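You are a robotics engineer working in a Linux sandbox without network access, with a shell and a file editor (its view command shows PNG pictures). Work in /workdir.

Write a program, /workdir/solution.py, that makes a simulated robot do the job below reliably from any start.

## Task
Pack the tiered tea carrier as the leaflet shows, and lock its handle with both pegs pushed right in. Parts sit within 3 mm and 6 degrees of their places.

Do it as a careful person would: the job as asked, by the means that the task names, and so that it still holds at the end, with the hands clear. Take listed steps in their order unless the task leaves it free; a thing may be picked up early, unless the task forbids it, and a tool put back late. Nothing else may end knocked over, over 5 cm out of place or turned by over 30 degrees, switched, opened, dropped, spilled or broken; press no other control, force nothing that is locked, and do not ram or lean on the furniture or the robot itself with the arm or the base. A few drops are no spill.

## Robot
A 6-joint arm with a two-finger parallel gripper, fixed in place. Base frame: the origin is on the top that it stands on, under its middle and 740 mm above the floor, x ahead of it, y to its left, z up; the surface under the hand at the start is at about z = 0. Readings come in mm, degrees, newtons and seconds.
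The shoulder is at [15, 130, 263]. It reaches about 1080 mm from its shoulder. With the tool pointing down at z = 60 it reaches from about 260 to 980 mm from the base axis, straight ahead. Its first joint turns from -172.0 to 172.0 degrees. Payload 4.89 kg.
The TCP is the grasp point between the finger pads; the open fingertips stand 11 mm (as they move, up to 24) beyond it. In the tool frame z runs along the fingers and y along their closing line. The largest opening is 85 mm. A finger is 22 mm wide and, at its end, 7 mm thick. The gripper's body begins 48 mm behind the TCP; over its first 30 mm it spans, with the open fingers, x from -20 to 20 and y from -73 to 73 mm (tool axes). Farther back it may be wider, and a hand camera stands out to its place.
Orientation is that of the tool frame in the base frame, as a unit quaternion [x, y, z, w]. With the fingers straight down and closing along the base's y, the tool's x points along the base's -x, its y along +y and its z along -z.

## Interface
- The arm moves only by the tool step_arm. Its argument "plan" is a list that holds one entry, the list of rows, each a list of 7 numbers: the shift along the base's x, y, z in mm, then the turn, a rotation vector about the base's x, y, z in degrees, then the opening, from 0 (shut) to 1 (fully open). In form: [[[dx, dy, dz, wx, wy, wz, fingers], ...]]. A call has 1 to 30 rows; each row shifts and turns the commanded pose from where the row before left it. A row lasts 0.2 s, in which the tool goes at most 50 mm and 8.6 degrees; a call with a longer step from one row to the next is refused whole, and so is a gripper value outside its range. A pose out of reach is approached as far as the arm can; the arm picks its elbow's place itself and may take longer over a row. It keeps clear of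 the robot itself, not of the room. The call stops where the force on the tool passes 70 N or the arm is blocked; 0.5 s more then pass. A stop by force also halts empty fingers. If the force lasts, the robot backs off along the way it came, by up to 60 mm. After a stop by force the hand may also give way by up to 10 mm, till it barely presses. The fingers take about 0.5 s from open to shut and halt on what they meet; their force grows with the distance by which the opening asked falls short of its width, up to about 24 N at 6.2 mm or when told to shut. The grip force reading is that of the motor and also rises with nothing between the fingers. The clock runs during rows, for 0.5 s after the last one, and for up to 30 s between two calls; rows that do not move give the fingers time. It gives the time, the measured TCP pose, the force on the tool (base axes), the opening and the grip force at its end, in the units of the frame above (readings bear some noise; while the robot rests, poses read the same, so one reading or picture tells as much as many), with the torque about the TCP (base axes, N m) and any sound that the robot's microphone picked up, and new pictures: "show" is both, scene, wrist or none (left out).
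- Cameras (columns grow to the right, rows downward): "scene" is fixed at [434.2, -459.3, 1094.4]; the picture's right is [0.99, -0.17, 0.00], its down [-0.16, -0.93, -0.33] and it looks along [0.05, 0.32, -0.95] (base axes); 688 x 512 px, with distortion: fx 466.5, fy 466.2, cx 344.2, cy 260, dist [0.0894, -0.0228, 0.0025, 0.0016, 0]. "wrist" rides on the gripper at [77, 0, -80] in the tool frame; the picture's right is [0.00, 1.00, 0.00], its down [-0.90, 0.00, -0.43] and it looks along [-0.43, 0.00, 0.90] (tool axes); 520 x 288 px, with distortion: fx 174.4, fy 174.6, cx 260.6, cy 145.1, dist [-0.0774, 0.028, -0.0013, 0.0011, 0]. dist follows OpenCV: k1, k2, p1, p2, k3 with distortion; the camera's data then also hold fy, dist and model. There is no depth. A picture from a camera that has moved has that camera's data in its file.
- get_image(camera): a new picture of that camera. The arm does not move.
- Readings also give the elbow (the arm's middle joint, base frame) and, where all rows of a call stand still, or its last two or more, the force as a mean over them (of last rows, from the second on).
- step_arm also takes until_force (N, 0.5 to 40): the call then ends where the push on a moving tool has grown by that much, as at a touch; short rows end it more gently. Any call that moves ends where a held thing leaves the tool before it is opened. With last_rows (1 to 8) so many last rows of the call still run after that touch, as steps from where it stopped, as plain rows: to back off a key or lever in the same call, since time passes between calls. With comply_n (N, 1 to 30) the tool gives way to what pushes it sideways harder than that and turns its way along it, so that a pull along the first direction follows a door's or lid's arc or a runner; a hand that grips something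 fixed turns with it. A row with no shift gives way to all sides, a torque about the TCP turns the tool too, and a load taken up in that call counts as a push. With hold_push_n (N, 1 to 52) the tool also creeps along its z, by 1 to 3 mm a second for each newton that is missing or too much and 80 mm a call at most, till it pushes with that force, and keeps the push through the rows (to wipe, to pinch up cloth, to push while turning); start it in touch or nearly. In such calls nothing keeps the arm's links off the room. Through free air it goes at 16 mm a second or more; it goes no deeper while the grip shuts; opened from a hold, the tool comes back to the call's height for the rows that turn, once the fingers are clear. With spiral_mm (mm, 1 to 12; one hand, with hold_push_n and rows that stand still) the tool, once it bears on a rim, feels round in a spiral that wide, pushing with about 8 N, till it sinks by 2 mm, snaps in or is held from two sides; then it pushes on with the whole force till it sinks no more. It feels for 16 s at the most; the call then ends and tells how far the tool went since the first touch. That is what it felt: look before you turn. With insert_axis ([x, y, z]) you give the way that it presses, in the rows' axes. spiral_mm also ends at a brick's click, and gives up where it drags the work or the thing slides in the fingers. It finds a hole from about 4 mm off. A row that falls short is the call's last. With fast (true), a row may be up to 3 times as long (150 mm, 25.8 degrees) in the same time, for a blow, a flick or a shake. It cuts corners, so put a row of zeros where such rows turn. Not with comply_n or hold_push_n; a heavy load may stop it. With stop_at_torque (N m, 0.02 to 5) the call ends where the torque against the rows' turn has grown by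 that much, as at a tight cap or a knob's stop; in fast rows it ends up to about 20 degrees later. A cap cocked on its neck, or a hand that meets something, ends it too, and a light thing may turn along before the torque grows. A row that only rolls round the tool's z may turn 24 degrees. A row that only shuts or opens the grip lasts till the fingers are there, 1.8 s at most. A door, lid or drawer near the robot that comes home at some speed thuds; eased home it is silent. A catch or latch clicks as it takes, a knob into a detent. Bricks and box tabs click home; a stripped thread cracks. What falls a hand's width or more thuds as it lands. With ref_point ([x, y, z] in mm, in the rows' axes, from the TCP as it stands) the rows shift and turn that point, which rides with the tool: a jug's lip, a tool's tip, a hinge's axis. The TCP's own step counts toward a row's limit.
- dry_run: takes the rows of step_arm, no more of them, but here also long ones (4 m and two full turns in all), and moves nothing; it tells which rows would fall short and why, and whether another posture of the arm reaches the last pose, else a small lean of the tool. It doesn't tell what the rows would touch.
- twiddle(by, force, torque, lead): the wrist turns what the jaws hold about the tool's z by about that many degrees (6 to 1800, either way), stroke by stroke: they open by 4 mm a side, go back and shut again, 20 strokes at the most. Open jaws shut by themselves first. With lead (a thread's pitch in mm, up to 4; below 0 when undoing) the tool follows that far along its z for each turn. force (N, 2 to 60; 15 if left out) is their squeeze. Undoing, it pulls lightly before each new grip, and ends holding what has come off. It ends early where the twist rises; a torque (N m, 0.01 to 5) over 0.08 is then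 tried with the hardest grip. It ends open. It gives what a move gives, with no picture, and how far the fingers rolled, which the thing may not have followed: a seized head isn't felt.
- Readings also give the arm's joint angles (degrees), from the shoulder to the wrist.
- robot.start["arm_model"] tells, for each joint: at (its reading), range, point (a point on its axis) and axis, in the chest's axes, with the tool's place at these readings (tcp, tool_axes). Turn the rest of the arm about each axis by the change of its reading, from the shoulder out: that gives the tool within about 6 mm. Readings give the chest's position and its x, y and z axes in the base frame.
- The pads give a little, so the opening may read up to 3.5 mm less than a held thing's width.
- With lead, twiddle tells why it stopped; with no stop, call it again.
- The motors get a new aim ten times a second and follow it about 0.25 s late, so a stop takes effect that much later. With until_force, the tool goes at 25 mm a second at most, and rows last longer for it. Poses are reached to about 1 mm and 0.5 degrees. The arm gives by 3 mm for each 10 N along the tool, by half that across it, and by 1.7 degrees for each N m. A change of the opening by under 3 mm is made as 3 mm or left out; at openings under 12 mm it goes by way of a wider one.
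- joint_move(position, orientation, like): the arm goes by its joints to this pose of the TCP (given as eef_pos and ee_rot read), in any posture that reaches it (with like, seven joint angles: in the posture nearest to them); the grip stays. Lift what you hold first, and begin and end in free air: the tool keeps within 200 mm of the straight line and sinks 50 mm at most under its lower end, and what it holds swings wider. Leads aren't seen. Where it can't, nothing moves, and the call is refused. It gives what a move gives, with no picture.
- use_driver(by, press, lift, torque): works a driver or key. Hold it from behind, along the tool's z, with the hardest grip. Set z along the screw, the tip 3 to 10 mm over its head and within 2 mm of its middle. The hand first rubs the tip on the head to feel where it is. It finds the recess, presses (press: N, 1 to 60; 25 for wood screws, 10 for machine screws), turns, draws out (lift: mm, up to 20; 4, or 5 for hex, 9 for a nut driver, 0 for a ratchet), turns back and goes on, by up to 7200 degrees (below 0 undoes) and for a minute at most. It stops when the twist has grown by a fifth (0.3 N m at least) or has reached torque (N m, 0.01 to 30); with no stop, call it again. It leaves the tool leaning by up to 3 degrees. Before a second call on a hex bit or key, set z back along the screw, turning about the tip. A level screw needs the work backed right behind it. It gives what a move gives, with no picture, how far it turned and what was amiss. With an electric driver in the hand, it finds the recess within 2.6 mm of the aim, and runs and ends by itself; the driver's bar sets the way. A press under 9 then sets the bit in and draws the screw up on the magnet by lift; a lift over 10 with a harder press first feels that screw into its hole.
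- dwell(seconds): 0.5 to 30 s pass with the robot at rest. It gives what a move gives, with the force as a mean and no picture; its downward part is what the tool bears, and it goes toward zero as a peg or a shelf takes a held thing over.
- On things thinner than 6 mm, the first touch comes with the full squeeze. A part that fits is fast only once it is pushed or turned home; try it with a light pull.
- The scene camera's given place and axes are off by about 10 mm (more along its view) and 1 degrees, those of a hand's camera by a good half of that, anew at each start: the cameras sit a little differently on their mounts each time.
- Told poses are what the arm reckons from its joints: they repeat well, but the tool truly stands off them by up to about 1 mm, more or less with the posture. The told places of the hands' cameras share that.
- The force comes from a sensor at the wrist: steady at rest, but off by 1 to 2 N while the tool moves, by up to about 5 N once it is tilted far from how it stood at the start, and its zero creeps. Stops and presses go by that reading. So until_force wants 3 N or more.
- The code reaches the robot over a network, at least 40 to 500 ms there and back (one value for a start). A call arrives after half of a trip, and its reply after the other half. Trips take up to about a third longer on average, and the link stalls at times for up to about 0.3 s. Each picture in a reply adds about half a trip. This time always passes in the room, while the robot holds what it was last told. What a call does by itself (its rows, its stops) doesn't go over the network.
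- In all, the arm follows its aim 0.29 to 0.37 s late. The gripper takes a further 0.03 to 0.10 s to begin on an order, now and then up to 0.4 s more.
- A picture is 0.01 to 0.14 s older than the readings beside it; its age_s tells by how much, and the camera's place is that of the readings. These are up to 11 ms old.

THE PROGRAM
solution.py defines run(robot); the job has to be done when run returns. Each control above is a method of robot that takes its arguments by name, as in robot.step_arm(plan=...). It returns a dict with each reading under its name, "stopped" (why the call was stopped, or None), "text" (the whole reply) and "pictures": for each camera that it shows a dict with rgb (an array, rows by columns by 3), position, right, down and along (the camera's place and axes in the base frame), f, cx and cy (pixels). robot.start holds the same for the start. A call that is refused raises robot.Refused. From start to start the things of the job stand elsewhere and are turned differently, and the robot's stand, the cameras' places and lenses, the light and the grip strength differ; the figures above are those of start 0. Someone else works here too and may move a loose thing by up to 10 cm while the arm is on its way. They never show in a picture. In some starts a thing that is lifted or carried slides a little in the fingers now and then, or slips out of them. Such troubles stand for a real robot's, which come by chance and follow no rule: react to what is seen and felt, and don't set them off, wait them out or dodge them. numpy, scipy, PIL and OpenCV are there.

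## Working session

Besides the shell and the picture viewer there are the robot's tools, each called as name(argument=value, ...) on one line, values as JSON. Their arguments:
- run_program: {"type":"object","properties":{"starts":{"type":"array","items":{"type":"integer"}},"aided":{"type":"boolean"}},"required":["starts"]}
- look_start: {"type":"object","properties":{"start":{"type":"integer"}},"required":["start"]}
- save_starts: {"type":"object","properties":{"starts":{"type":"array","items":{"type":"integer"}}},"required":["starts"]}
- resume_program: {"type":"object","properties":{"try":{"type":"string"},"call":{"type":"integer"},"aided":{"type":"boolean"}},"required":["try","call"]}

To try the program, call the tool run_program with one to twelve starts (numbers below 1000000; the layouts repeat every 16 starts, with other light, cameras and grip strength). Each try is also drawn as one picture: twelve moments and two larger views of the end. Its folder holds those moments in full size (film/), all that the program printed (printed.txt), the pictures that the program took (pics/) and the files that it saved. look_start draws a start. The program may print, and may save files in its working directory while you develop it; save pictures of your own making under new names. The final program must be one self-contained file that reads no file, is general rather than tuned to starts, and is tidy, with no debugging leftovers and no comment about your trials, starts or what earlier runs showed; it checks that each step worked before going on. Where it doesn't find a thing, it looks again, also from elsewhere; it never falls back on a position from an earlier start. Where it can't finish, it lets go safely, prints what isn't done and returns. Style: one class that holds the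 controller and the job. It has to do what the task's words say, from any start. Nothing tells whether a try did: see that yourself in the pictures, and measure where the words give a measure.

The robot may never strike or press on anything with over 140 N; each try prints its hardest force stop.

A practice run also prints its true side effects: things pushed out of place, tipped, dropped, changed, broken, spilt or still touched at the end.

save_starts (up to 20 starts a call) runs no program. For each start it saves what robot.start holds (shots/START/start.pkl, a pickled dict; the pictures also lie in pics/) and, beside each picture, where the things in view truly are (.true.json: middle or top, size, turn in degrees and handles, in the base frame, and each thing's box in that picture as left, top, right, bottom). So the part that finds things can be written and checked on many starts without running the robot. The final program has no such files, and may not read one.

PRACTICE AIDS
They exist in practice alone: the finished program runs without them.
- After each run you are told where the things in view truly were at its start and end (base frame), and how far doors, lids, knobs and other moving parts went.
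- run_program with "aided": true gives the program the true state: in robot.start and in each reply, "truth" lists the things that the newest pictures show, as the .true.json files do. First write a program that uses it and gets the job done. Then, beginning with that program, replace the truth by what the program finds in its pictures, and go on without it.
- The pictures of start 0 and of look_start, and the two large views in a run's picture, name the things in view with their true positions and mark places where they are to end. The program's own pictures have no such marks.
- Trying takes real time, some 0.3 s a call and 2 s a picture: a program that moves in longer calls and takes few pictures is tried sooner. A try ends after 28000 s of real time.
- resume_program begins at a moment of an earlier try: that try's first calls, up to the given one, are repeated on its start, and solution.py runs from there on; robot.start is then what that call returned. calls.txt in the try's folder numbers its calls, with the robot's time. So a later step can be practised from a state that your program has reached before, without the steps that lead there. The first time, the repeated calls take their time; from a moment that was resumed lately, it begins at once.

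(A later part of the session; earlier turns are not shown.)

```bash
cd /workdir; wc -l src/*.py; cat build.sh; cat src/a_geom.py src/b_shapes.py
```

```text
   76 src/a_geom.py
  215 src/b_shapes.py
  333 src/c_vision.py
  246 src/d_arm.py
  634 src/e_job.py
 1504 total
#!/bin/bash
cd /workdir
cat src/a_geom.py src/b_shapes.py src/c_vision.py src/d_arm.py src/e_job.py > solution.py
[ "$1" = dev ] && cat dev/tail.py >> solution.py
python3 -c "import ast;ast.parse(open('solution.py').read())"
"""Pack the tiered tea carrier and lock its handle with both pegs.

Lengths are in mm and angles in degrees. A pose is a 4 x 4 matrix in the base frame. A part's
own frame has its origin in the middle of its underside and its x along its length.
"""
import itertools
from functools import partial
from types import SimpleNamespace

import cv2
import numpy as np
from scipy.spatial.transform import Rotation


# ---------------------------------------------------------------- poses

def pose(x=0.0, y=0.0, z=0.0, yaw=0.0, pitch=0.0, roll=0.0):
    T = np.eye(4)
    T[:3, :3] = Rotation.from_euler("ZYX", [yaw, pitch, roll], degrees=True).as_matrix()
    T[:3, 3] = x, y, z
    return T


def twist(step):
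    """The pose of a small step: a shift, then a rotation vector in radians."""
    T = np.eye(4)
    T[:3, :3] = Rotation.from_rotvec(step[3:]).as_matrix()
    T[:3, 3] = step[:3]
    return T


def untwist(T):
    return np.r_[T[:3, 3], Rotation.from_matrix(T[:3, :3]).as_rotvec()]


def inv(T):
    return np.linalg.inv(T)


def carry(T, points):
    return points @ np.swapaxes(T[..., :3, :3], -1, -2) + T[..., None, :3, 3]


def wrap(angle, period=360.0):
    return (angle + period / 2) % period - period / 2


def yaw_of(T):
    return np.degrees(np.arctan2(T[1, 0], T[0, 0]))


def tilt_of(T):
    return np.degrees(np.arccos(np.clip(T[2, 2], -1, 1)))


def gap(A, B):
    """The level distance between two poses."""
    return np.linalg.norm(A[:2, 3] - B[:2, 3])


def ring(radius, count, z=0.0, x=0.0):
    a = (np.arange(count) + 0.5) * 2 * np.pi / count
    return np.c_[x + radius * np.cos(a), radius * np.sin(a), np.full(count, z)]


def lattice(xs, ys, zs):
    return np.array(list(itertools.product(xs, ys, zs)), float)


def corners(box):
    return lattice(box[0:2], box[2:4], box[4:6])


def cheapest(options, costs, count):
    """The few options that cost least, in order; an endless cost rules one out."""
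    return [options[i] for i in np.argsort(costs)[:count] if np.isfinite(costs[i])]

# ---------------------------------------------------------------- the parts' shapes
# A box is (x0, x1, y0, y1, z0, z1). An edge sample is a row of 13 numbers: its place, its
# direction, the normals of the two faces that meet there, and its sort.

SMOOTH, CREASE, BRIGHT_RIM = 0, 1, 2


def both_ends(*boxes):
    return [b for x0, x1, *rest in boxes for b in ((x0, x1, *rest), (-x1, -x0, *rest))]


def rim_boxes(a, b, inner_a, inner_b, z0, z1):
    return both_ends((inner_a, a, -b, b, z0, z1)) + [(-a, a, inner_b, b, z0, z1), (-a, a, -b, -inner_b, z0, z1)]


def box_edges(boxes, spacing):
    """Samples of the outward edges of a body that is made of boxes."""
    rows, eye, solid = [], np.eye(3), np.array(boxes, float).reshape(-1, 3, 2)
    for box, axis, i, j in itertools.product(solid, range(3), (0, 1), (0, 1)):
        u, v = (axis + 1) % 3, (axis + 2) % 3
        length = box[axis, 1] - box[axis, 0]
        count = max(1, round(length / spacing))
        for k in range(count):
            place = eye[axis] * (box[axis, 0] + length * (k + 0.5) / count) + eye[u] * box[u, i] + eye[v] * box[v, j]
            rows.append([*place, *eye[axis], *eye[u] * (2 * i - 1), *eye[v] * (2 * j - 1), CREASE])
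    edges = np.unique(np.array(rows), axis=0)
    for a, b in ((1, 1), (1, -1), (-1, 1)):
        probe = (edges[:, :3] + 0.2 * (a * edges[:, 6:9] + b * edges[:, 9:12]))[:, None]
        edges = edges[~((probe > solid[..., 0]) & (probe < solid[..., 1])).all(2).any(1)]
    return edges


def circle_edge(radius, z, count, x=0.0, up=1, outward=1, sort=CREASE):
    out = ring(1, count)
    face = np.tile([0, 0, up], (count, 1))
    return np.c_[ring(radius, count, z, x), np.cross(face, out), face, outward * out, np.full(count, sort)]


def side_edges(radius, z, flare=0.0, count=48):
    """Samples round a turned wall; only those on the outline show."""
    out = ring(1, count)
    facets = [carry(pose(yaw=turn * 180 / count), out) - [0, 0, flare] for turn in (-1, 1)]
    return np.c_[ring(radius, count, z), out * flare + [0, 0, 1], *facets, np.full(count, SMOOTH)]


def round_boxes(radius, z0, z1):
    return [(-radius * a, radius * a, -radius * b, radius * b, z0, z1) for a, b in ((0.92, 0.38), (0.7, 0.7), (0.38, 0.92))]


def box_halo(x0, x1, b, top, margin, spacing=20):
    """Rows (x, y, height, outward x, outward y) of places just beside an oblong."""
    xs = np.linspace(x0, x1, int((x1 - x0) / spacing) + 4)[1:-1]
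    ys = np.linspace(-b, b, int(2 * b / spacing) + 4)[1:-1]
    return np.array([(x, s * (b + margin), top, 0, s) for x in xs for s in (-1, 1)]
                    + [(x + s * margin, y, top, s, 0) for y in ys for x, s in ((x0, -1), (x1, 1))], float)


def moved_boxes(boxes, T):
    points = np.array([carry(T, corners(box)) for box in boxes])
    return np.stack([points.min(1), points.max(1)], 2).reshape(-1, 6)


def moved_edges(edges, T):
    return np.c_[carry(T, edges[:, :3]), (edges[:, 3:12].reshape(-1, 3, 3) @ T[:3, :3].T).reshape(-1, 9), edges[:, 12]]


def hull(boxes):
    return np.c_[boxes[:, 0::2].min(0), boxes[:, 1::2].max(0)].reshape(1, 6)


def round_halo(radius, top):
    return np.c_[ring(radius, 16, top), ring(1, 16)[:, :2]]


def make_shape(boxes, edges, skin, halo, period, cell, colours):
    """skin: (colour, points) that show from above; period: the turn that leaves the part the same;
    cell: the step of a search for it; colours: what its middle may look like."""
    return SimpleNamespace(boxes=np.array(boxes, float), edges=np.vstack(edges), skin=skin, halo=halo,
                           period=period, cell=cell, colours=colours, height=skin[-1][1][0, 2])


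def tier_shape(pockets, radius, ribs):
    boxes = rim_boxes(80, 55, 74, 49, 5, 51) + [(-80, 80, -55, 55, 5, 14)]
    edges = [box_edges(boxes, 7)] + [circle_edge(radius, 14, 20, x, outward=-1) for x in pockets]
    rim = np.vstack([lattice(range(-60, 61, 20), (-52, 52), [51]), lattice((-77, 77), range(-40, 41, 20), [51])])
    skin = [("red", rim), ("red", np.vstack([ring(radius / 2, 5, 10, x) for x in pockets])),
            ("gold", np.vstack([lattice(ribs, (-14, 0, 14), [14]), lattice((-30, 0, 30), (-29, 29), [14])]))]
    return make_shape(boxes + [(-73, 73, -48, 48, 0, 5)], edges, skin, box_halo(-80, 80, 55, 51, 7), 180, 6, ("red", "gold"))


def frame_shape():
    boxes = rim_boxes(97, 63, 74, 49, 0, 18) + [(-97, 97, -63, 63, 0, 13)]
    boxes += both_ends((82.3, 91.7, -17.8, 17.8, 0, 139), (82.3, 91.7, -10, 10, 0, 166.5))
    skin = [("dark", lattice(range(-90, 91, 30), (-56, -20, 20, 56), [18])),
            ("dark", lattice((-87, 87), (-6, 6), (60, 100, 135, 155)))]
    return make_shape(boxes, [box_edges(boxes, 7)], skin, box_halo(-97, 97, 63, 18, 8), 180, 7, ("dark",))


def lid_shape():
    boxes = [(-80, 80, -55, 55, 5, 13)]
    edges = [box_edges(boxes, 6), circle_edge(9.3, 31, 14)]
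    skin = [("red", lattice((-75, -55, -35, 35, 55, 75), (-50, -28, 0, 28, 50), [13])), ("red", lattice([0], (-34, 34), [13]))]
    boxes += [(-73, 73, -48, 48, 0, 5)] + round_boxes(10, 13, 31)
    return make_shape(boxes, edges, skin, box_halo(-80, 80, 55, 13, 7), 180, 6, ("red", "yellow"))


def handle_shape():
    boxes = [(-81.2, 81.2, -18, 18, 0, 12), (-114, 114, 11, 18, 0, 12), (-114, 114, -18, -11, 0, 12),
             (-62, 62, -7, 7, 38, 52), (-62.5, 62.5, -8.9, 8.9, 40, 50)]
    boxes += both_ends((92.8, 114, -18, 18, 0, 12), (48.5, 59.5, -7, 7, 12, 38))
    skin = [("dark", lattice((-108, -72, -40, -15, 15, 40, 72, 108), (-12, 12), [12])), ("dark", lattice(range(-56, 57, 28), [0], [48]))]
    return make_shape(boxes, [box_edges(boxes, 5)], skin, box_halo(-114, 114, 18, 12, 7), 180, 5, ("dark",))


def peg_shape():
    """The origin is under the head's middle and the shank points along x."""
    boxes = [(-8.6, 8.6, -7.6, 7.6, 0.4, 19.6), (8.6, 29, -4, 4, 1, 8)]
    tip = [(33.7, y, z, 0, 1, 0, 1, 0, 0, 0, 0, s, CREASE) for y in (-1.2, 0, 1.2) for z, s in ((2.6, -1), (6.4, 1))]
    edges = box_edges(boxes, 2.5)
    skin = [("tan", lattice((-4, 4), (-4, 4), [17])), ("tan", lattice((14, 19, 24, 29), [0], [6]))]
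    head, shank = box_halo(-9, 9, 8, 20, 5, 9), box_halo(9, 34, 4, 8, 5, 9)
    halo = np.vstack([head[head[:, 3] < 1], shank[shank[:, 3] > -1]])
    return make_shape(boxes + [(29, 34, -2, 2, 2.5, 6.5)], [edges[edges[:, 0] < 28.9], tip], skin, halo, 360, 3, ("tan",))


def caddy_shape(colour):
    edges = [circle_edge(23.7, 33, 40), circle_edge(23.3, 0.5, 24, up=-1)] + [side_edges(23.7, z) for z in (6, 13, 20, 27)]
    skin = [(colour, np.vstack([ring(19, 10, 33), ring(8, 4, 33)]))]
    return make_shape(round_boxes(23.5, 0, 33), edges, skin, round_halo(29, 33), 0, 4, (colour,))


def cup_shape():
    edges = [circle_edge(20, 32.7, 32, sort=BRIGHT_RIM), circle_edge(17.7, 32.7, 32, outward=-1, sort=BRIGHT_RIM)]
    edges += [side_edges(r, z, 0.1) for r, z in ((18, 14), (18.7, 20))]
    skin = [("white", np.vstack([ring(18, 12, 33), ring(8, 4, 33)]))]
    return make_shape(round_boxes(18.5, 12, 32) + round_boxes(15, 0, 12), edges, skin, round_halo(25, 33), 0, 3, ("white",))


SHAPES = {
    "frame": frame_shape(),
    "caddy tier": tier_shape((-34, 34), 25, (-5, 0, 5)),
    "cup tier": tier_shape((-47, 0, 47), 18.7, (-23.5, 23.5)),
    "lid": lid_shape(),
    "handle": handle_shape(),
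    "green caddy": caddy_shape("green"),
    "yellow caddy": caddy_shape("yellow"),
    "cup": cup_shape(),
    "peg": peg_shape(),
}
KINDS = list(SHAPES)

# The heights at which something that falls may come to rest on a part.
TOPS = {"frame": (15,), "caddy tier": (14, 49), "cup tier": (14, 49), "lid": (13,)}

# How a small part may lie after a fall. Each lie comes from an earlier one by a turn about z and a tip backwards
# about y. The height of the part's middle is given for both, and its width along y.
LIES = {
    "peg on end": ("peg", 0, 90, 10, 9, 16),
    "peg upside down": ("peg on end", 0, 90, 9, 10, 16),
    "peg on its left side": ("peg on end", 90, 90, 9, 8, 20),
    "peg on its right side": ("peg on end", -90, 90, 9, 8, 20),
    "cup on its side": ("cup", 0, 82, 22, 18.5, 39),
    "cup upside down": ("cup on its side", 0, 98, 18.5, 11, 39),
}


def tip_over(lie):
    """The pose that the frame of the earlier lie has in this one."""
    _, turn, tip, before, after, _ = LIES[lie]
    return pose(z=after, pitch=-tip) @ pose(z=-before, yaw=turn)


def lying_shape(lie):
    shape, T = SHAPES[LIES[lie][0]], tip_over(lie)
    boxes = moved_boxes(shape.boxes, T)
    x0, x1, _, b, _, top = hull(boxes)[0]
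    skin = [(colour, carry(T, points)) for colour, points in shape.skin]
    lying = make_shape(boxes, [moved_edges(shape.edges, T)], skin, box_halo(x0, x1, b, top, 5, 9), 360, shape.cell, shape.colours)
    lying.height = LIES[lie][4]
    return lying


for _lie in LIES:
    SHAPES[_lie] = lying_shape(_lie)

LEAFLET = np.array([[-210, 210, -3, 3, 0, 297]], float), pose(y=-67, roll=-26.8)
BEHIND_LEAFLET = np.array([[-210, 210, 0, 130, 0, 120], [-1500, 1500, 130, 400, 0, 1500]], float)

# The leaflet's steps: each part with its place in the frame.
STEPS = [
    ("caddy tier", pose(z=13)),
    ("green caddy", pose(-34, 0, 22.5)),
    ("yellow caddy", pose(34, 0, 22.5)),
    ("cup tier", pose(z=59)),
    ("cup", pose(0, 0, 68.5)),
    ("cup", pose(-47, 0, 68.5)),
    ("cup", pose(47, 0, 68.5)),
    ("lid", pose(z=105)),
    ("handle", pose(z=139)),
    ("peg", pose(-100.6, 0, 151)),
    ("peg", pose(100.6, 0, 151, 180)),
]


def joined(members):
    """One shape from shapes at poses that are about square to one another, less the edges where they touch."""
    boxes, edges = [], []
    for shape, T in members:
        boxes.append(moved_boxes(shape.boxes, pose(*T[:3, 3], 180 * round(yaw_of(T) / 180))))
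        edges.append(moved_edges(shape.edges, T))
    for i, j in itertools.permutations(range(len(members)), 2):
        points = edges[i][:, None, :3]
        edges[i] = edges[i][~((points > boxes[j][:, 0::2] - 1.2) & (points < boxes[j][:, 1::2] + 1.2)).all(2).any(1)]
    return SimpleNamespace(boxes=np.vstack(boxes), edges=np.vstack(edges), period=180)
```

```bash
cd /workdir; cat src/c_vision.py
```

```text
# ---------------------------------------------------------------- pictures

CAMERA_MOUNT = pose(76.84, 0, -80) @ pose(pitch=-25.43) @ pose(yaw=90)

# Ranges of log(red / green), log(blue / green) and log(brightness), less those of the table top.
COLOURS = {
    "table": ((-0.06, 0.06), (-0.2, 0.09), (-1.8, 0.7)),
    "dark": ((0.03, 0.5), (-0.5, 0.0), (-9, -0.3)),
    "white": ((0.045, 0.3), (-0.38, -0.04), (-1.6, 1.2)),
    "paper": ((0.08, 0.3), (-0.4, -0.09), (-0.5, 0.9)),
    "red": ((0.52, 9), (-1.0, 0.2), (-9, 9)),
    "tan": ((0.17, 0.6), (-0.9, -0.22), (-1.4, 0.7)),
    "gold": ((0.17, 0.48), (-1.0, -0.38), (-1.3, 0.7)),
    "yellow": ((0.17, 0.62), (-9, -0.42), (-1.4, 0.9)),
    "green": ((-9, 0.0), (-9, -0.16), (-2.0, 0.7)),
}


def fingertip(opening):
    """How far the fingertips stand beyond the TCP."""
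    return 24 - 13 * (opening / 85) ** 2


def camera_pose(picture):
    T = pose(*picture["position"])
    T[:3, :3] = Rotation.from_matrix(np.array([picture["right"], picture["down"], picture["along"]]).T).as_matrix()
    return T


def make_view(picture, camera):
    """A picture without distortion, with its camera's pose and the pixels that count."""
    K = np.array([[picture["f"], 0, picture["cx"]], [0, picture.get("fy", picture["f"]), picture["cy"]], [0, 0, 1.0]])
    height, width = picture["rgb"].shape[:2]
    u, v = cv2.initUndistortRectifyMap(K, np.array(picture.get("dist", [0] * 5), float), None, K, (width, height), cv2.CV_32FC1)
    rgb = cv2.remap(picture["rgb"].astype(np.float32), u, v, cv2.INTER_CUBIC, borderMode=cv2.BORDER_REPLICATE)
    rgb = cv2.GaussianBlur(rgb.clip(0, 255), (0, 0), 0.6)
    valid = ((u > 1) & (u < width - 2) & (v > 1) & (v < height - 2)).astype(np.uint8)
    valid[[0, -1]] = valid[:, [0, -1]] = 0
    log = np.log(rgb + 8)
    tone = np.dstack([log[..., 0] - log[..., 1], log[..., 2] - log[..., 1], log.mean(2)])
    return SimpleNamespace(K=K, rgb=rgb, tone=tone, valid=valid, camera=camera, tool=None, table=None, maps={})


def project(view, points):
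    """Pixels and depths of points in the base frame."""
    q = (points - view.camera[:3, 3].astype(points.dtype)) @ (view.camera[:3, :3] @ view.K.T).astype(points.dtype)
    return np.where(q[..., 2:] > 10, q[..., :2] / np.maximum(q[..., 2:], 10), -1), q[..., 2]


def pixels(view, uv):
    height, width = view.valid.shape
    return (uv[..., 1] + 0.5).clip(0, height - 1).astype(np.intp), (uv[..., 0] + 0.5).clip(0, width - 1).astype(np.intp)


def mask_hand(view, opening, margin):
    h, tip = opening / 2, fingertip(opening)
    pieces = [corners((-11, 11, h, h + 7, tip - 38, tip)), corners((-9, 9, h, h + 14, tip - 38, tip - 4)),
              np.array([(x, y, z) for x in (-15, 15) for y, z in ((h, tip - 37), (h + 30, tip - 37), (max(66, h + 34), -75), (h * 0.4, -70))]),
              corners((-20, 20, 0, 37, -80, -56))]
    hand = np.zeros_like(view.valid)
    for piece, side in itertools.product(pieces, (-1, 1)):
        uv = project(view, carry(view.tool, piece * [1, side, 1]))[0]
        cv2.fillConvexPoly(hand, cv2.convexHull(uv.round().astype(np.int32)), 1)
    view.valid[cv2.dilate(hand, cv2.getStructuringElement(cv2.MORPH_ELLIPSE, (2 * margin + 1,) * 2)) > 0] = 0


def table_tone(view):
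    """The table top is the bluest of the large bright areas."""
    tone = view.tone[view.valid > 0][::5]
    tone = tone[tone[:, 2] > np.percentile(tone[:, 2], 90) - 0.9]
    blue = tone[:, 1] - tone[:, 0]
    low, high = np.percentile(blue, [70, 90])
    return np.median(tone[(blue >= low) & (blue <= high)], axis=0)


def colour_map(view, colour):
    """How well each pixel fits a colour, from 0 to 1."""
    if colour not in view.maps:
        fit = np.ones(view.valid.shape, np.float32)
        for channel, ((low, high), soft) in enumerate(zip(COLOURS[colour], (0.05, 0.06, 0.4))):
            value = view.tone[..., channel] - view.table[channel]
            fit = np.minimum(fit, np.minimum(value - low, high - value) / soft + 0.5)
        view.maps[colour] = fit.clip(0, 1) * view.valid
    return view.maps[colour]


def blocked(points, eye, boxes, margin):
    """Which points are hidden from the eye by boxes that are grown by a margin."""
    ray = (eye - points)[:, None] + 1e-9
    a, b = (boxes[:, 0::2] - margin - points[:, None]) / ray, (boxes[:, 1::2] + margin - points[:, None]) / ray
    return (np.minimum(a, b).max(2).clip(0) < np.maximum(a, b).min(2).clip(None, 1)).any(1)


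# ---------------------------------------------------------------- finding a part by its colours

def colour_score(shape, view, places, yaw):
    """How much the picture looks like the part at each of these places, from 0 to 1."""
    turn = pose(yaw=yaw)[:3, :3].T.astype(np.float32)
    places = places.astype(np.float32)[:, None]
    total, seen, own = 0, 0, np.maximum.reduce([colour_map(view, colour) for colour, _ in shape.skin])
    for colour, points in shape.skin:
        at = pixels(view, project(view, places + points.astype(np.float32) @ turn)[0])
        total = total + colour_map(view, colour)[at].sum(1) / (view.valid[at].sum(1) + 0.5)
        seen = seen + view.valid[at].mean(1) / len(shape.skin)
    beside = places + shape.halo[:, :3].astype(np.float32) @ turn
    near_side = ((view.camera[:2, 3] - beside[..., :2]) * (shape.halo[:, 3:] @ turn[:2, :2])).sum(2) > 0
    beside[..., 2] = np.where(near_side, places[..., 2], beside[..., 2])
    at = pixels(view, project(view, beside)[0])
    other = view.valid[at] - own[at]
    apart = np.where(places[..., 2] < 2, (other + colour_map(view, "table")[at]) / 2, other).sum(1) / (view.valid[at].sum(1) + 0.5)
    return total / len(shape.skin) * apart * (seen / 0.7).clip(0, 1)


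def search(shape, view, centre, radius, count):
    """The best few distinct poses of a part that stands within a radius of a centre."""
    steps = np.arange(-(radius // shape.cell), radius // shape.cell + 1) * shape.cell
    places = np.stack(np.meshgrid(steps, steps, [0]), -1).reshape(-1, 3)
    places = (places[np.linalg.norm(places, axis=1) <= radius] + centre).astype(np.float32)
    at = pixels(view, project(view, places + np.float32([0, 0, shape.height]))[0])
    places = places[np.maximum.reduce([colour_map(view, colour)[at] for colour in shape.colours]) > (0.3 if radius > 50 else -1)]
    size = np.linalg.norm(shape.halo[:, :2], axis=1).max()
    at = pixels(view, project(view, places[:, None] + ring(size + 12, 12, 10).astype(np.float32))[0])
    places = places[(colour_map(view, "table")[at].sum(1) >= 0.33 * view.valid[at].sum(1)) | (centre[2] > 2)]
    if not len(places):
        return []
    yaws = np.arange(0, max(shape.period, 1), min(20, 700 / size))
    scores = np.array([colour_score(shape, view, places, yaw) for yaw in yaws])
    best, found = scores.max(0), []
    while len(found) < count and best.max() > 0.3:
        i = best.argmax()
        near = places[i] + lattice(*[np.linspace(-1, 1, 5) * shape.cell] * 2, [0])
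        turns = yaws[scores[:, i].argmax()] + np.linspace(-1, 1, 7 if shape.period else 1) * min(20, 700 / size)
        fine = np.array([colour_score(shape, view, near, yaw) for yaw in turns])
        weight = np.exp((fine - fine.max()) / 0.02)
        found.append(pose(*weight.sum(0) @ near / weight.sum(), weight.sum(1) @ turns / weight.sum()))
        best[np.linalg.norm(places - places[i], axis=1) < max(30, 0.5 * size)] = 0
    return found


# ---------------------------------------------------------------- fitting a part's edges

def match_edges(shape, T, view, reach, screens=()):
    """Look, up to reach pixels aside, for the picture's edge at each edge sample that is in view."""
    eye = carry(inv(T), view.camera[None, :3, 3])[0]
    edges = shape.edges
    sight = eye - edges[:, :3]
    front = np.c_[(edges[:, 6:9] * sight).sum(1), (edges[:, 9:12] * sight).sum(1)] > 0
    outline = front[:, 0] != front[:, 1]
    points = carry(T, edges[:, :3])
    uv, depth = project(view, points)
    along = project(view, points + edges[:, 3:6] @ T[:3, :3].T)[0] - uv
    length = np.linalg.norm(along, axis=1)
    keep = (outline | (front[:, 0] & (edges[:, 12] != SMOOTH))) & (view.valid[pixels(view, uv)] > 0)
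    keep &= length > 0.3 * view.K[0, 0] / np.maximum(depth, 10)
    keep[keep] = ~blocked(edges[keep, :3], eye, shape.boxes, -0.45)
    for boxes, S in screens:
        into = inv(S)
        keep[keep] = ~blocked(carry(into, points[keep]), carry(into, view.camera[None, :3, 3])[0], boxes, 0.7)
    edges, uv, outline, along = edges[keep], uv[keep], outline[keep], along[keep] / length[keep, None]
    normal = np.c_[along[:, 1], -along[:, 0]]

    apart = uv[None] - uv[:, None]
    rival = (np.abs(normal @ normal.T) > 0.9) & (np.abs((apart * normal[:, None]).sum(2)) < 2.6)
    rival &= (np.abs((apart * along[:, None]).sum(2)) < 5) & (outline[None] >= outline[:, None])
    rival &= np.linalg.norm(np.cross(edges[None, :, :3] - edges[:, None, :3], edges[:, None, 3:6]), axis=2) > 2.5
    keep = ~rival.any(1)
    edges, uv, outline, along, normal = edges[keep], uv[keep], outline[keep], along[keep], normal[keep]
    if not len(uv):
        return None

    # Blur makes a thin bright rim look wider than it is.
    rim = edges[:, 12] == BRIGHT_RIM
    inward = ((project(view, carry(T, edges[:, :3] - 1.15 * edges[:, 9:12]))[0] - uv) * normal).sum(1)
    blur = (rim * (inward - np.sign(inward) * np.cbrt(np.abs(inward) ** 3 + 1.5)))[:, None] * normal

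    offsets = np.arange(-reach - 1, reach + 1.01, 0.25)
    profile = 0
    for aside in (-1, 0, 1):
        grid = ((uv + blur)[:, None] + offsets[:, None] * normal[:, None] + aside * along[:, None]).astype(np.float32)
        profile = profile + cv2.remap(view.rgb, grid[..., 0], grid[..., 1], cv2.INTER_CUBIC, borderMode=cv2.BORDER_REPLICATE)
    change = (profile[:, 4:] - profile[:, :-4]) * 40 / np.exp(view.table[2])
    slope = np.linalg.norm(change, axis=2)
    slope[rim] = (np.sign(inward)[:, None] * (change @ [1.8, 0.5, -0.6]))[rim]
    inner, offsets = slope[:, 2:-2], offsets[4:-4]
    merit = ((inner >= slope[:, 1:-3]) & (inner > slope[:, 3:-1])) * inner.clip(0, 50) * np.exp(-(offsets / reach) ** 2)
    i, rows = merit.argmax(1), np.arange(len(uv))
    before, peak, after = slope[rows, i], slope[rows, i + 2], slope[rows, i + 4]
    offset = offsets[i] + 0.5 * np.clip(0.5 * (before - after) / np.minimum(before - 2 * peak + after, -1e-6), -1, 1)
    hit = (merit.max(1) > 0) & (peak > 7)
    weight = hit * (peak / 30).clip(0, 1) * np.where(outline | rim, 1, 0.6)
    return SimpleNamespace(points=edges[:, :3], pixel=uv + offset[:, None] * normal, normal=normal, weight=weight,
                           heading=edges[:, 3:6] ** 2, outline=outline | rim, close=hit & (np.abs(offset) < 0.9))


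def edge_rows(match, T, view, scale):
    """Weighted misfits in pixels, and how they change with a step of the part and of the camera."""
    points = carry(T, match.points)
    uv, depth = project(view, points)
    misfit = ((uv - match.pixel) * match.normal).sum(1)
    pull = np.c_[match.normal, -(match.normal * uv).sum(1)] @ view.K / depth.clip(10)[:, None]
    on_part = pull @ view.camera[:3, :3].T @ T[:3, :3]
    weight = (match.weight / np.sqrt(1 + (misfit / scale) ** 2))[:, None]
    return (weight[:, 0] * misfit, weight * np.c_[on_part, np.cross(match.points, on_part)],
            -weight * np.c_[pull, np.cross(carry(inv(view.camera), points), pull)])


ON_TABLE, PERCHED = (30, 30, 0.01, 0.01, 0.01, 20), (5, 5, 2, 3, 3, 5)


def firmness(spread):
    return np.diag(0.7 / np.r_[spread[:3], np.radians(spread[3:])])


def fit_edges(shape, T, views, spread=ON_TABLE, reach=3.0, screens=()):
    """Refine a pose. spread: how far it may be off along and about its own axes; screens: what may hide
    the part. Gives the pose, the share of the outline that fits and the number of its samples."""
    prior = firmness(spread if shape.period else (*spread[:5], 0.001))
    start, step, matches = T, np.zeros(6), []
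    for span in (reach, reach, (reach + 1.5) / 2, 1.75, 1.5, 1.5):
        matches = [(m, view) for view in views if (m := match_edges(shape, T, view, span, screens))]
        for _ in range(3 * bool(matches)):
            rows = [edge_rows(m, T, view, span / 4) for m, view in matches]
            A = np.vstack([r[1] for r in rows] + [prior])
            step = step - np.linalg.lstsq(A, np.concatenate([r[0] for r in rows] + [prior @ step]), rcond=None)[0]
            T = start @ twist(step)
    count = sum((m.heading[m.outline].sum(0) for m, _ in matches), np.zeros(3))
    close = sum((m.heading[m.outline & m.close].sum(0) for m, _ in matches), np.zeros(3))
    share = close.sum() / (count.sum() + 3)
    return SimpleNamespace(shape=shape, T=T, share=(share + ((close + 3 * share) / (count + 3))[:2].min()) / 2, count=count.sum(), matches=matches)


def calibrate(fits, views, mount):
    """Find the hand camera's true mount from parts on the table that several pictures show.
    fits: for each part its shape, its pose and its edges matched in those pictures."""
    prior = np.zeros((6 + 6 * len(fits),) * 2)
    prior[:6, :6] = firmness((8, 8, 8, 0.8, 0.8, 0.8))
    for i in range(6, len(prior), 6):
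        prior[i:i + 6, i:i + 6] = firmness((100, 100, 0.1, 0.03, 0.03, 100))
    starts = [fit.T for fit in fits]
    step = np.r_[untwist(inv(CAMERA_MOUNT) @ mount), np.zeros(6 * len(fits))]
    for reach in (2.5, 2.0, 1.5, 1.5, 0):
        for scale in (4 * reach, reach, 0.5, 0.4) if reach else ():
            A, b = [prior], [prior @ step]
            for i, fit in enumerate(fits):
                for match, view in fit.matches:
                    misfit, by_part, by_camera = edge_rows(match, fit.T, view, scale)
                    A.append(np.c_[by_camera, np.zeros((len(misfit), 6 * i)), by_part, np.zeros((len(misfit), 6 * (len(fits) - i - 1)))])
                    b.append(misfit)
            step = step - np.linalg.lstsq(np.vstack(A), np.concatenate(b), rcond=None)[0]
            mount = CAMERA_MOUNT @ twist(step[:6])
            for view in views:
                view.camera = view.tool @ mount
            for fit, start, own in zip(fits, starts, step[6:].reshape(-1, 6)):
                fit.T = start @ twist(own)
        for fit in fits if reach else ():
            fit.matches = [(m, view) for _, view in fit.matches if (m := match_edges(fit.shape, fit.T, view, reach))]
    return mount


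# ---------------------------------------------------------------- telling a part from other things

def goldness(views, T, points):
    """High on a tier's gold inlay, low in its red pockets even where they glare."""
    at = [(view, pixels(view, project(view, carry(T, points))[0])) for view in views]
    return -np.concatenate([view.tone[p][view.valid[p] > 0, :2].sum(1) for view, p in at] + [[0]]).mean()


def judge(kind, T, views, screens=()):
    """Fit a part to all the pictures that show it, and rate how well both outline and colours agree."""
    shape, spread = SHAPES[kind], ON_TABLE if T[2, 3] < 2 else PERCHED
    views = [view for view in views if shown(shape, T, view) > 0.55]
    fit = fit_edges(shape, T, views, spread, screens=screens)
    if 0.3 < fit.share < 0.65:
        others = [fit_edges(shape, fit.T @ pose(*shift), views, spread, screens=screens) for shift in ring(5, 4)]
        fit = max([fit] + others, key=lambda other: other.share + 0.1 * (other is fit))
    scores = sorted(colour_score(shape, view, fit.T[None, :3, 3], yaw_of(fit.T))[0] for view in views)
    fit.kind, fit.quality = kind, fit.share * np.mean(scores[len(scores) // 3:] or [0])
    if "tier" in kind:
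        two = goldness(views, fit.T, lattice((-24, 24), (-8, 0, 8), [12])) < goldness(views, fit.T, lattice((-2, 2), (-8, 0, 8), [12]))
        fit.quality *= two == (kind == "caddy tier")
    return fit


def shown(shape, T, view):
    """The share of a part that lies in the usable area of a picture."""
    return view.valid[pixels(view, project(view, carry(T, shape.edges[::5, :3]))[0])].mean()


def best_guess(kind, views, centre, radius):
    """The rough pose of a big part, from the one picture that shows it best."""
    shape, best, most = SHAPES[kind], None, 0.4
    for view in views:
        for T in search(shape, view, centre, radius, 2):
            fit = fit_edges(shape, T, [view])
            quality = fit.share * colour_score(shape, view, fit.T[None, :3, 3], yaw_of(fit.T))[0] * shown(shape, fit.T, view)
            if quality > most:
                best, most = fit.T, quality
        if most > 0.62:
            break
    return best


def find_leaflet(views):
    """The pose of the leaning board: paper all over, table before it, no paper beside or above it."""
    def on_board(xs, ups):
        return lattice(xs, ups, [0]) @ np.array([[1, 0, 0], [0, 0.451, 0.892], [0, 0, 0]]) - [0, 67, 0]

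    inside, across = (12, 80, 150, 220, 285), (-198, -100, 0, 100, 198)
    probes = [("paper", 1, on_board(across, inside)), ("paper", 1, on_board(across, [12])), ("paper", 1, on_board(across[::4], inside)),
              ("paper", 0, on_board([-225], inside)), ("paper", 0, on_board([225], inside)), ("paper", 0, on_board(across, [315])),
              ("table", 1, lattice(across, [-82], [0]))]

    def rate(places, yaw, probes):
        score = 1
        for colour, wanted, points in probes:
            points = (places[:, None] + carry(pose(yaw=yaw), points)).astype(np.float32)
            at = [(view, pixels(view, project(view, points)[0])) for view in views]
            good = sum((view.valid[p] * (1 - wanted) + (2 * wanted - 1) * colour_map(view, colour)[p]).sum(1) for view, p in at)
            score = score * (good + 0.3) / (sum(view.valid[p].sum(1) for view, p in at) + 1)
        return score

    places = lattice(*[np.arange(-1300, 1301, 20)] * 2, [0])
    places = places[rate(places, 0, [("paper", 1, ring(20, 4, 110)), ("paper", 1, ring(20, 4, 150))]) > 0.25]
    yaws = np.arange(0, 360, 8)
    for cell in (8, 4, 2):
        scores = np.array([rate(places, yaw, probes) for yaw in yaws]).reshape(len(yaws), -1)
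        if scores.max(initial=0) < 0.05:
            return None
        i, j = np.unravel_index(scores.argmax(), scores.shape)
        best = pose(*places[j], yaws[i])
        places, yaws = places[j] + lattice(*[np.arange(-3, 4) * cell] * 2, [0]), yaws[i] + np.arange(-3, 4) * cell / 4
    return best
```

```bash
cd /workdir; cat src/d_arm.py
```

```text
# ---------------------------------------------------------------- the arm

SHOULDER = np.array([60.0, 0.0, 263.0])
UPPER_ARM, FOREARM, SIDE_STEP, WRIST, HAND = 425.0, 392.0, 134.0, 100.0, 242.0
JOINT_RANGE = np.array([[-165, 165], [-90, 108], [14, 156.5], [-60, 268], [25, 155], [-170, 170]])
PLATE = np.array([[-130, 150, -216, 135, 70, 100]], float)
POLE = np.array([-90.0, -160.0])
DOWN = np.diag([1.0, -1.0, -1.0, 1.0])


def solve_arm(T):
    """The joint angles for a stack of tool poses, and the middles of balls that fill the links."""
    x, z = T[:, :3, 0], T[:, :3, 2]
    w = T[:, :3, 3] - HAND * z - SHOULDER
    q1 = np.arctan2(w[:, 1], w[:, 0]) - np.arcsin(SIDE_STEP / np.hypot(w[:, 0], w[:, 1]).clip(SIDE_STEP))
    out, side = np.c_[np.cos(q1), np.sin(q1), 0 * q1], np.c_[-np.sin(q1), np.cos(q1), 0 * q1]
    q5 = np.arccos((z * side).sum(1).clip(-1, 1))
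    link = np.cross(z, side) / np.sin(q5).clip(1e-6)[:, None]
    bend = w - WRIST * link
    reach, rise = (bend * out).sum(1), bend[:, 2]
    q3 = np.arccos(((reach ** 2 + rise ** 2 - UPPER_ARM ** 2 - FOREARM ** 2) / (2 * UPPER_ARM * FOREARM)).clip(-1, 1))
    q2 = np.arctan2(reach, rise) - np.arctan2(FOREARM * np.sin(q3), UPPER_ARM + FOREARM * np.cos(q3))
    q4 = q2 + q3 + np.arctan2(link[:, 2], (link * out).sum(1))
    q6 = np.arctan2((np.cross(x, link) * z).sum(1), -(link * x).sum(1))

    def balls(*places):
        return np.stack(places, 1) + SHOULDER

    elbow = UPPER_ARM * (out * np.sin(q2)[:, None] + [0, 0, 1] * np.cos(q2)[:, None])
    fore = bend - SIDE_STEP * side
    return SimpleNamespace(
        joints=np.degrees(np.c_[q1, q2, q3, q4, q5, q6]), forward=(w * out).sum(1),
        upper=balls(*[SIDE_STEP * side + share * elbow for share in np.linspace(0, 1, 9)]),
        fore=balls(*[elbow + share * (fore - elbow) for share in np.linspace(0, 1, 9)]),
        wrist=balls((fore + bend) / 2, bend, bend - 20 * link, w, w - 20 * z, w + 60 * z))


def hand_boxes(opening):
    h, tip = opening / 2, fingertip(opening)
    finger = [(-11, 11, h, h + 7.5, tip - 38, tip), (-9, 9, h, h + 14, tip - 38, tip - 8), (-15, 15, h, h + 30, -60, tip - 37)]
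    wide = max(64, h + 32)
    return np.array(finger + [(x0, x1, -y1, -y0, z0, z1) for x0, x1, y0, y1, z0, z1 in finger]
                    + [(-20, 20, -wide, wide, -100, -48), (-52, -33, -17, 17, -128, -86), (68, 102, -16, 16, -122, -82),
                       (30, 80, -12, 12, -135, -100)] + round_boxes(41, -170, -78), float)


# ---------------------------------------------------------------- keeping clear

def middles(boxes):
    return (boxes[:, 1::2] + boxes[:, 0::2]) / 2


def halves(boxes):
    return (boxes[:, 1::2] - boxes[:, 0::2]) / 2


def ball_gaps(points, boxes):
    """For each set of points, the least distance from some boxes."""
    return np.linalg.norm((np.abs(points[:, :, None] - middles(boxes)) - halves(boxes)).clip(0), axis=3).min((1, 2))


def box_gaps(T, moving, fixed):
    """For each pose of some moving boxes, a lower bound of their distance from some fixed ones."""
    own, eye = np.swapaxes(T[:, :3, :3], 1, 2), np.broadcast_to(np.eye(3), (len(T), 3, 3))
    axes = np.concatenate([eye, own, np.cross(eye[:, :, None], own[:, None]).reshape(-1, 9, 3) + [0, 0, 1e-6]], 1)
    axes /= np.linalg.norm(axes, axis=2, keepdims=True)
    apart = np.abs((axes @ np.swapaxes(carry(T, middles(moving)), 1, 2))[..., None] - (axes @ middles(fixed).T)[:, :, None])
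    apart -= (np.abs(axes @ T[:, :3, :3]) @ halves(moving).T)[..., None] + (np.abs(axes) @ halves(fixed).T)[:, :, None]
    return apart.max(1).min((1, 2))


def body_gaps(T, boxes, obstacles):
    """The distance of a body from each obstacle (boxes, pose, margin), less that margin."""
    gaps = []
    for fixed, place, margin in obstacles:
        within = inv(place) @ T
        distance = box_gaps(within, hull(boxes), hull(fixed))
        near = distance < margin + 40
        if near.any():
            distance[near] = box_gaps(within[near], boxes, fixed)
        gaps.append(distance - margin)
    return np.array(gaps).reshape(-1, len(T)).T


def robot_gaps(T, boxes, arm):
    """The distance of a body from the robot's plate, pole, column and long links."""
    column = np.broadcast_to(SHOULDER - lattice([0], [0], (0, 50, 100, 150)), (len(T), 4, 3))
    pole = np.broadcast_to(lattice(POLE[:1], POLE[1:], range(120, 600, 40)), (len(T), 12, 3))
    into = inv(T)
    gaps = [ball_gaps(carry(into, balls), boxes) - radius for balls, radius in ((column, 85), (pole, 55), (arm.upper, 80), (arm.fore, 50))]
    return np.c_[np.array(gaps).T, body_gaps(T, boxes, [(PLATE, np.eye(4), 4)])]


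def clearances(T, opening, obstacles, load=None):
    """A row for each tool pose with the room that is left all round; below 0 the pose won't do.
    load: the boxes of a held part, its pose in the tool frame, and the obstacles that it must miss."""
    arm, hand = solve_arm(T), hand_boxes(opening)
    links = np.concatenate([arm.fore, arm.wrist], 1)
    columns = [3 * (arm.joints - JOINT_RANGE[:, 0]), 3 * (JOINT_RANGE[:, 1] - arm.joints), arm.forward - 110,
               np.linalg.norm(np.concatenate([links, arm.upper], 1)[..., :2] - POLE, axis=2).min(1) - 104,
               np.linalg.norm(arm.wrist[:, :, None] - arm.upper[:, None], axis=3).min((1, 2)) - 112,
               ball_gaps(links, PLATE) - 65, links[..., 2].min(1) - 70,
               robot_gaps(T, hand, arm), body_gaps(T, hand, obstacles),
               carry(T, np.vstack([corners(box) for box in hand]))[..., 2].min(1) - 1.5]
    columns += [ball_gaps(carry(inv(place), links), boxes) - 58 - margin for boxes, place, margin in obstacles]
    if load:
        boxes, in_hand, others = load
        columns += [robot_gaps(T @ in_hand, boxes, arm), body_gaps(T @ in_hand, boxes, others)]
    return np.column_stack(columns)


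def crowding(gaps):
    """A cost that grows as the room gets small."""
    return np.where(gaps.min(1) < 0, np.inf, np.exp(-gaps.clip(0) / 7).sum(1))


# ---------------------------------------------------------------- paths

def hand_pose(x, y, z, yaw, lean=0.0):
    """The tool points down with the camera towards yaw; a lean swings the fingers away from that side."""
    return pose(x, y, z, yaw, lean) @ DOWN


def shifted(T, shift):
    return pose(*shift) @ T


def polar(T):
    """A tool pose as bearing and distance from the base axis, height, and three angles."""
    x, y, z = T[:3, 3] - [SHOULDER[0], 0, 0]
    return np.r_[np.degrees(np.arctan2(y, x)), np.hypot(x, y), z, Rotation.from_matrix((T @ DOWN)[:3, :3]).as_euler("ZYX", degrees=True)]


def from_polar(c):
    c = np.atleast_2d(c)
    T = np.tile(np.eye(4), (len(c), 1, 1))
    T[:, :3, :3] = Rotation.from_euler("ZYX", c[:, 3:], degrees=True).as_matrix()
    T[:, :3, 3] = np.c_[SHOULDER[0] + c[:, 1] * np.cos(np.radians(c[:, 0])), c[:, 1] * np.sin(np.radians(c[:, 0])), c[:, 2]]
    return T @ DOWN


def eased(rows):
    """The shares of a way that is gone in so many rows at full speed, with a soft start and end."""
    count = int(rows) + 3
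    speed = np.minimum(np.minimum(np.arange(count), np.arange(count)[::-1]) * 0.45 + 0.3, 1)
    return np.cumsum(speed) / speed.sum()


def arc(a, b, pace):
    """Tool poses between two polar poses, about pace mm apart."""
    d = np.abs(b - a)
    rows = max(np.linalg.norm([np.radians(d[0]) * max(a[1], b[1]), d[1], d[2]]) / pace, (d[3] + np.hypot(d[4], d[5])) / 7.5)
    return from_polar(a + eased(rows)[:, None] * (b - a))


def line(A, B, pace, even=False):
    """Tool poses on the straight way between two poses, about pace mm apart."""
    step = untwist(inv(A) @ B)
    rows = max(np.linalg.norm(step[:3]) / pace, np.degrees(np.linalg.norm(step[3:])) / min(pace, 7))
    shares = np.linspace(0, 1, int(rows) + 2)[1:] if even else eased(rows)
    return np.array([A @ twist(share * step) for share in shares])


def through(keys, pace):
    return np.concatenate([line(A, B, pace) for A, B in zip(keys, keys[1:])])


def route(A, B, opening, obstacles, load=None, pace=40):
    """A clear way from one tool pose to another: up, round the base, and down. None if there is none."""
    a, b = polar(A), polar(B)
    b[3] = a[3] + wrap(b[3] - a[3])
    ends = clearances(np.array([A, B]), opening, obstacles, load).min(0)
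    excused = np.minimum(ends - 2, 0)
    best, least = None, np.inf
    options = itertools.product((0, 40, 90, 160), (0, 420, 520, 640), (False, True), (0, -360 * np.sign(b[3] - a[3])))
    for extra, rise, radius, slant, turn in sorted((o[0] / 200 + 0.4 * bool(o[1]) + 0.2 * o[2] + abs(o[3]) / 1000, *o) for o in options):
        if extra >= least - 0.2:
            break
        end = b + [0, 0, 0, turn, 0, 0]
        keys = np.array([a, a, a, end, end, end])
        keys[1:5, 2] = max(a[2], b[2]) + rise
        keys[2:4, 1] = radius or keys[2:4, 1]
        if slant:
            keys[[1, 4]] = a, end
            keys[2:4, 1] = radius or max(a[1], b[1])
        path = np.concatenate([A[None]] + [arc(p, q, pace) for p, q in zip(keys, keys[1:]) if np.abs(p - q).max() > 1e-6])
        if np.abs(np.diff(solve_arm(path).joints, axis=0)).max(initial=0) < 40:
            gaps = clearances(path, opening, obstacles, load).min(0)
            cost = extra + 3 * (crowding((gaps - excused)[None] / 2)[0] - crowding((ends - excused)[None] / 2)[0])
            if cost < least:
                best, least = path, cost
    return best


# ---------------------------------------------------------------- ways to hold a part

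def make_grips(width, wide, spots, floor, leans):
    """Tool poses in a part's frame. spots: (x, y, z, yaw, cost) between the pads; floor: how low they may go."""
    poses, costs = [], []
    for (x, y, z, yaw, cost), lean in itertools.product(spots, leans):
        slope = np.radians(abs(lean))
        beyond = (z - floor - 11 * np.sin(slope)) / np.cos(slope)
        poses.append(hand_pose(x, y, z, yaw, lean) @ pose(z=beyond - fingertip(width)))
        costs.append(cost + ((lean + 3) / 25) ** 2)
    return SimpleNamespace(width=width, wide=wide, poses=np.array(poses), costs=np.array(costs))


LEANS = (0, -8, 8, -16, 16, -24, 24, -32, 32, -40, 40)
TIER_GRIPS = make_grips(6, 30, [(x, 52, 38, yaw, abs(x) / 20) for x in (0, -15, 15, -30, 30) for yaw in (0, 180)]
                        + [(77, y, 38, yaw, 1 + abs(y) / 20) for y in (0, -15, 15) for yaw in (90, -90)], 20, LEANS + (-48, 48))
CADDY_GRIPS = make_grips(47.5, 68, [(0, 0, 26, 0, 0)], 13, LEANS + (-48, 48))
GRIPS = {
    "caddy tier": TIER_GRIPS,
    "cup tier": TIER_GRIPS,
    "green caddy": CADDY_GRIPS,
    "yellow caddy": CADDY_GRIPS,
    "cup": make_grips(40, 62, [(0, 0, 30, 0, 0)], 15, LEANS),
    "lid": make_grips(20, 44, [(0, 0, 25, yaw, 0.2 * bool(yaw)) for yaw in range(0, 180, 30)], 15.5, LEANS),
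    "handle": make_grips(17.7, 42, [(x, 0, 45, 0, abs(x) / 10) for x in (0, -15, 15)], 27, LEANS),
    "peg": make_grips(16, 36, [(x, 0, 12, yaw, (-4 - x) / 4 + yaw / 120) for x in (-4.5, -7) for yaw in (0, 180)], 3, LEANS),
}
GRIPS.update({lie: make_grips(width, width + 24, [(0, 0, height, 0, 0), (0, 0, height, 180, 2)], max(3, height - 12), LEANS + (-48, 48, -56))
              for lie, (*_, height, width) in LIES.items()})

# As seen from a peg's seat: where its head can stand on the handle beside the post, and the slant,
# a little nose down, with which its head rides onto the handle.
PEG_REST = pose(-9.4, 17)
PEG_SLANT = pose(29, 0, 4.7) @ pose(pitch=1.5) @ pose(-29, 0, -4.5)

# Tool poses in a peg's frame at which the shut fingertips touch the back of its head, low down.
PEG_PUSHES = np.array([pose(-8.6, 0, 3.5, 0, -lean) @ hand_pose(-11, 0, fingertip(0), yaw) if lean >= 0 else
                       pose(-8.6, 0, 19, 0, -lean) @ hand_pose(-11, 0, fingertip(0) - 12, yaw)
                       for lean in (4, 14, 24, -6, -16) for yaw in (0, 180)])


def turns(period):
    """The turns that leave a part with this period as it is."""
    return np.array([pose(yaw=yaw) for yaw in np.arange(0, 360, period or 15)])


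def nearest_turn(period, T, like):
    """The pose T of a part, turned in a way that leaves it as it is to be most like another."""
    turn = yaw_of(inv(T) @ like)
    return T @ pose(yaw=period * round(turn / period) if period else turn)
```

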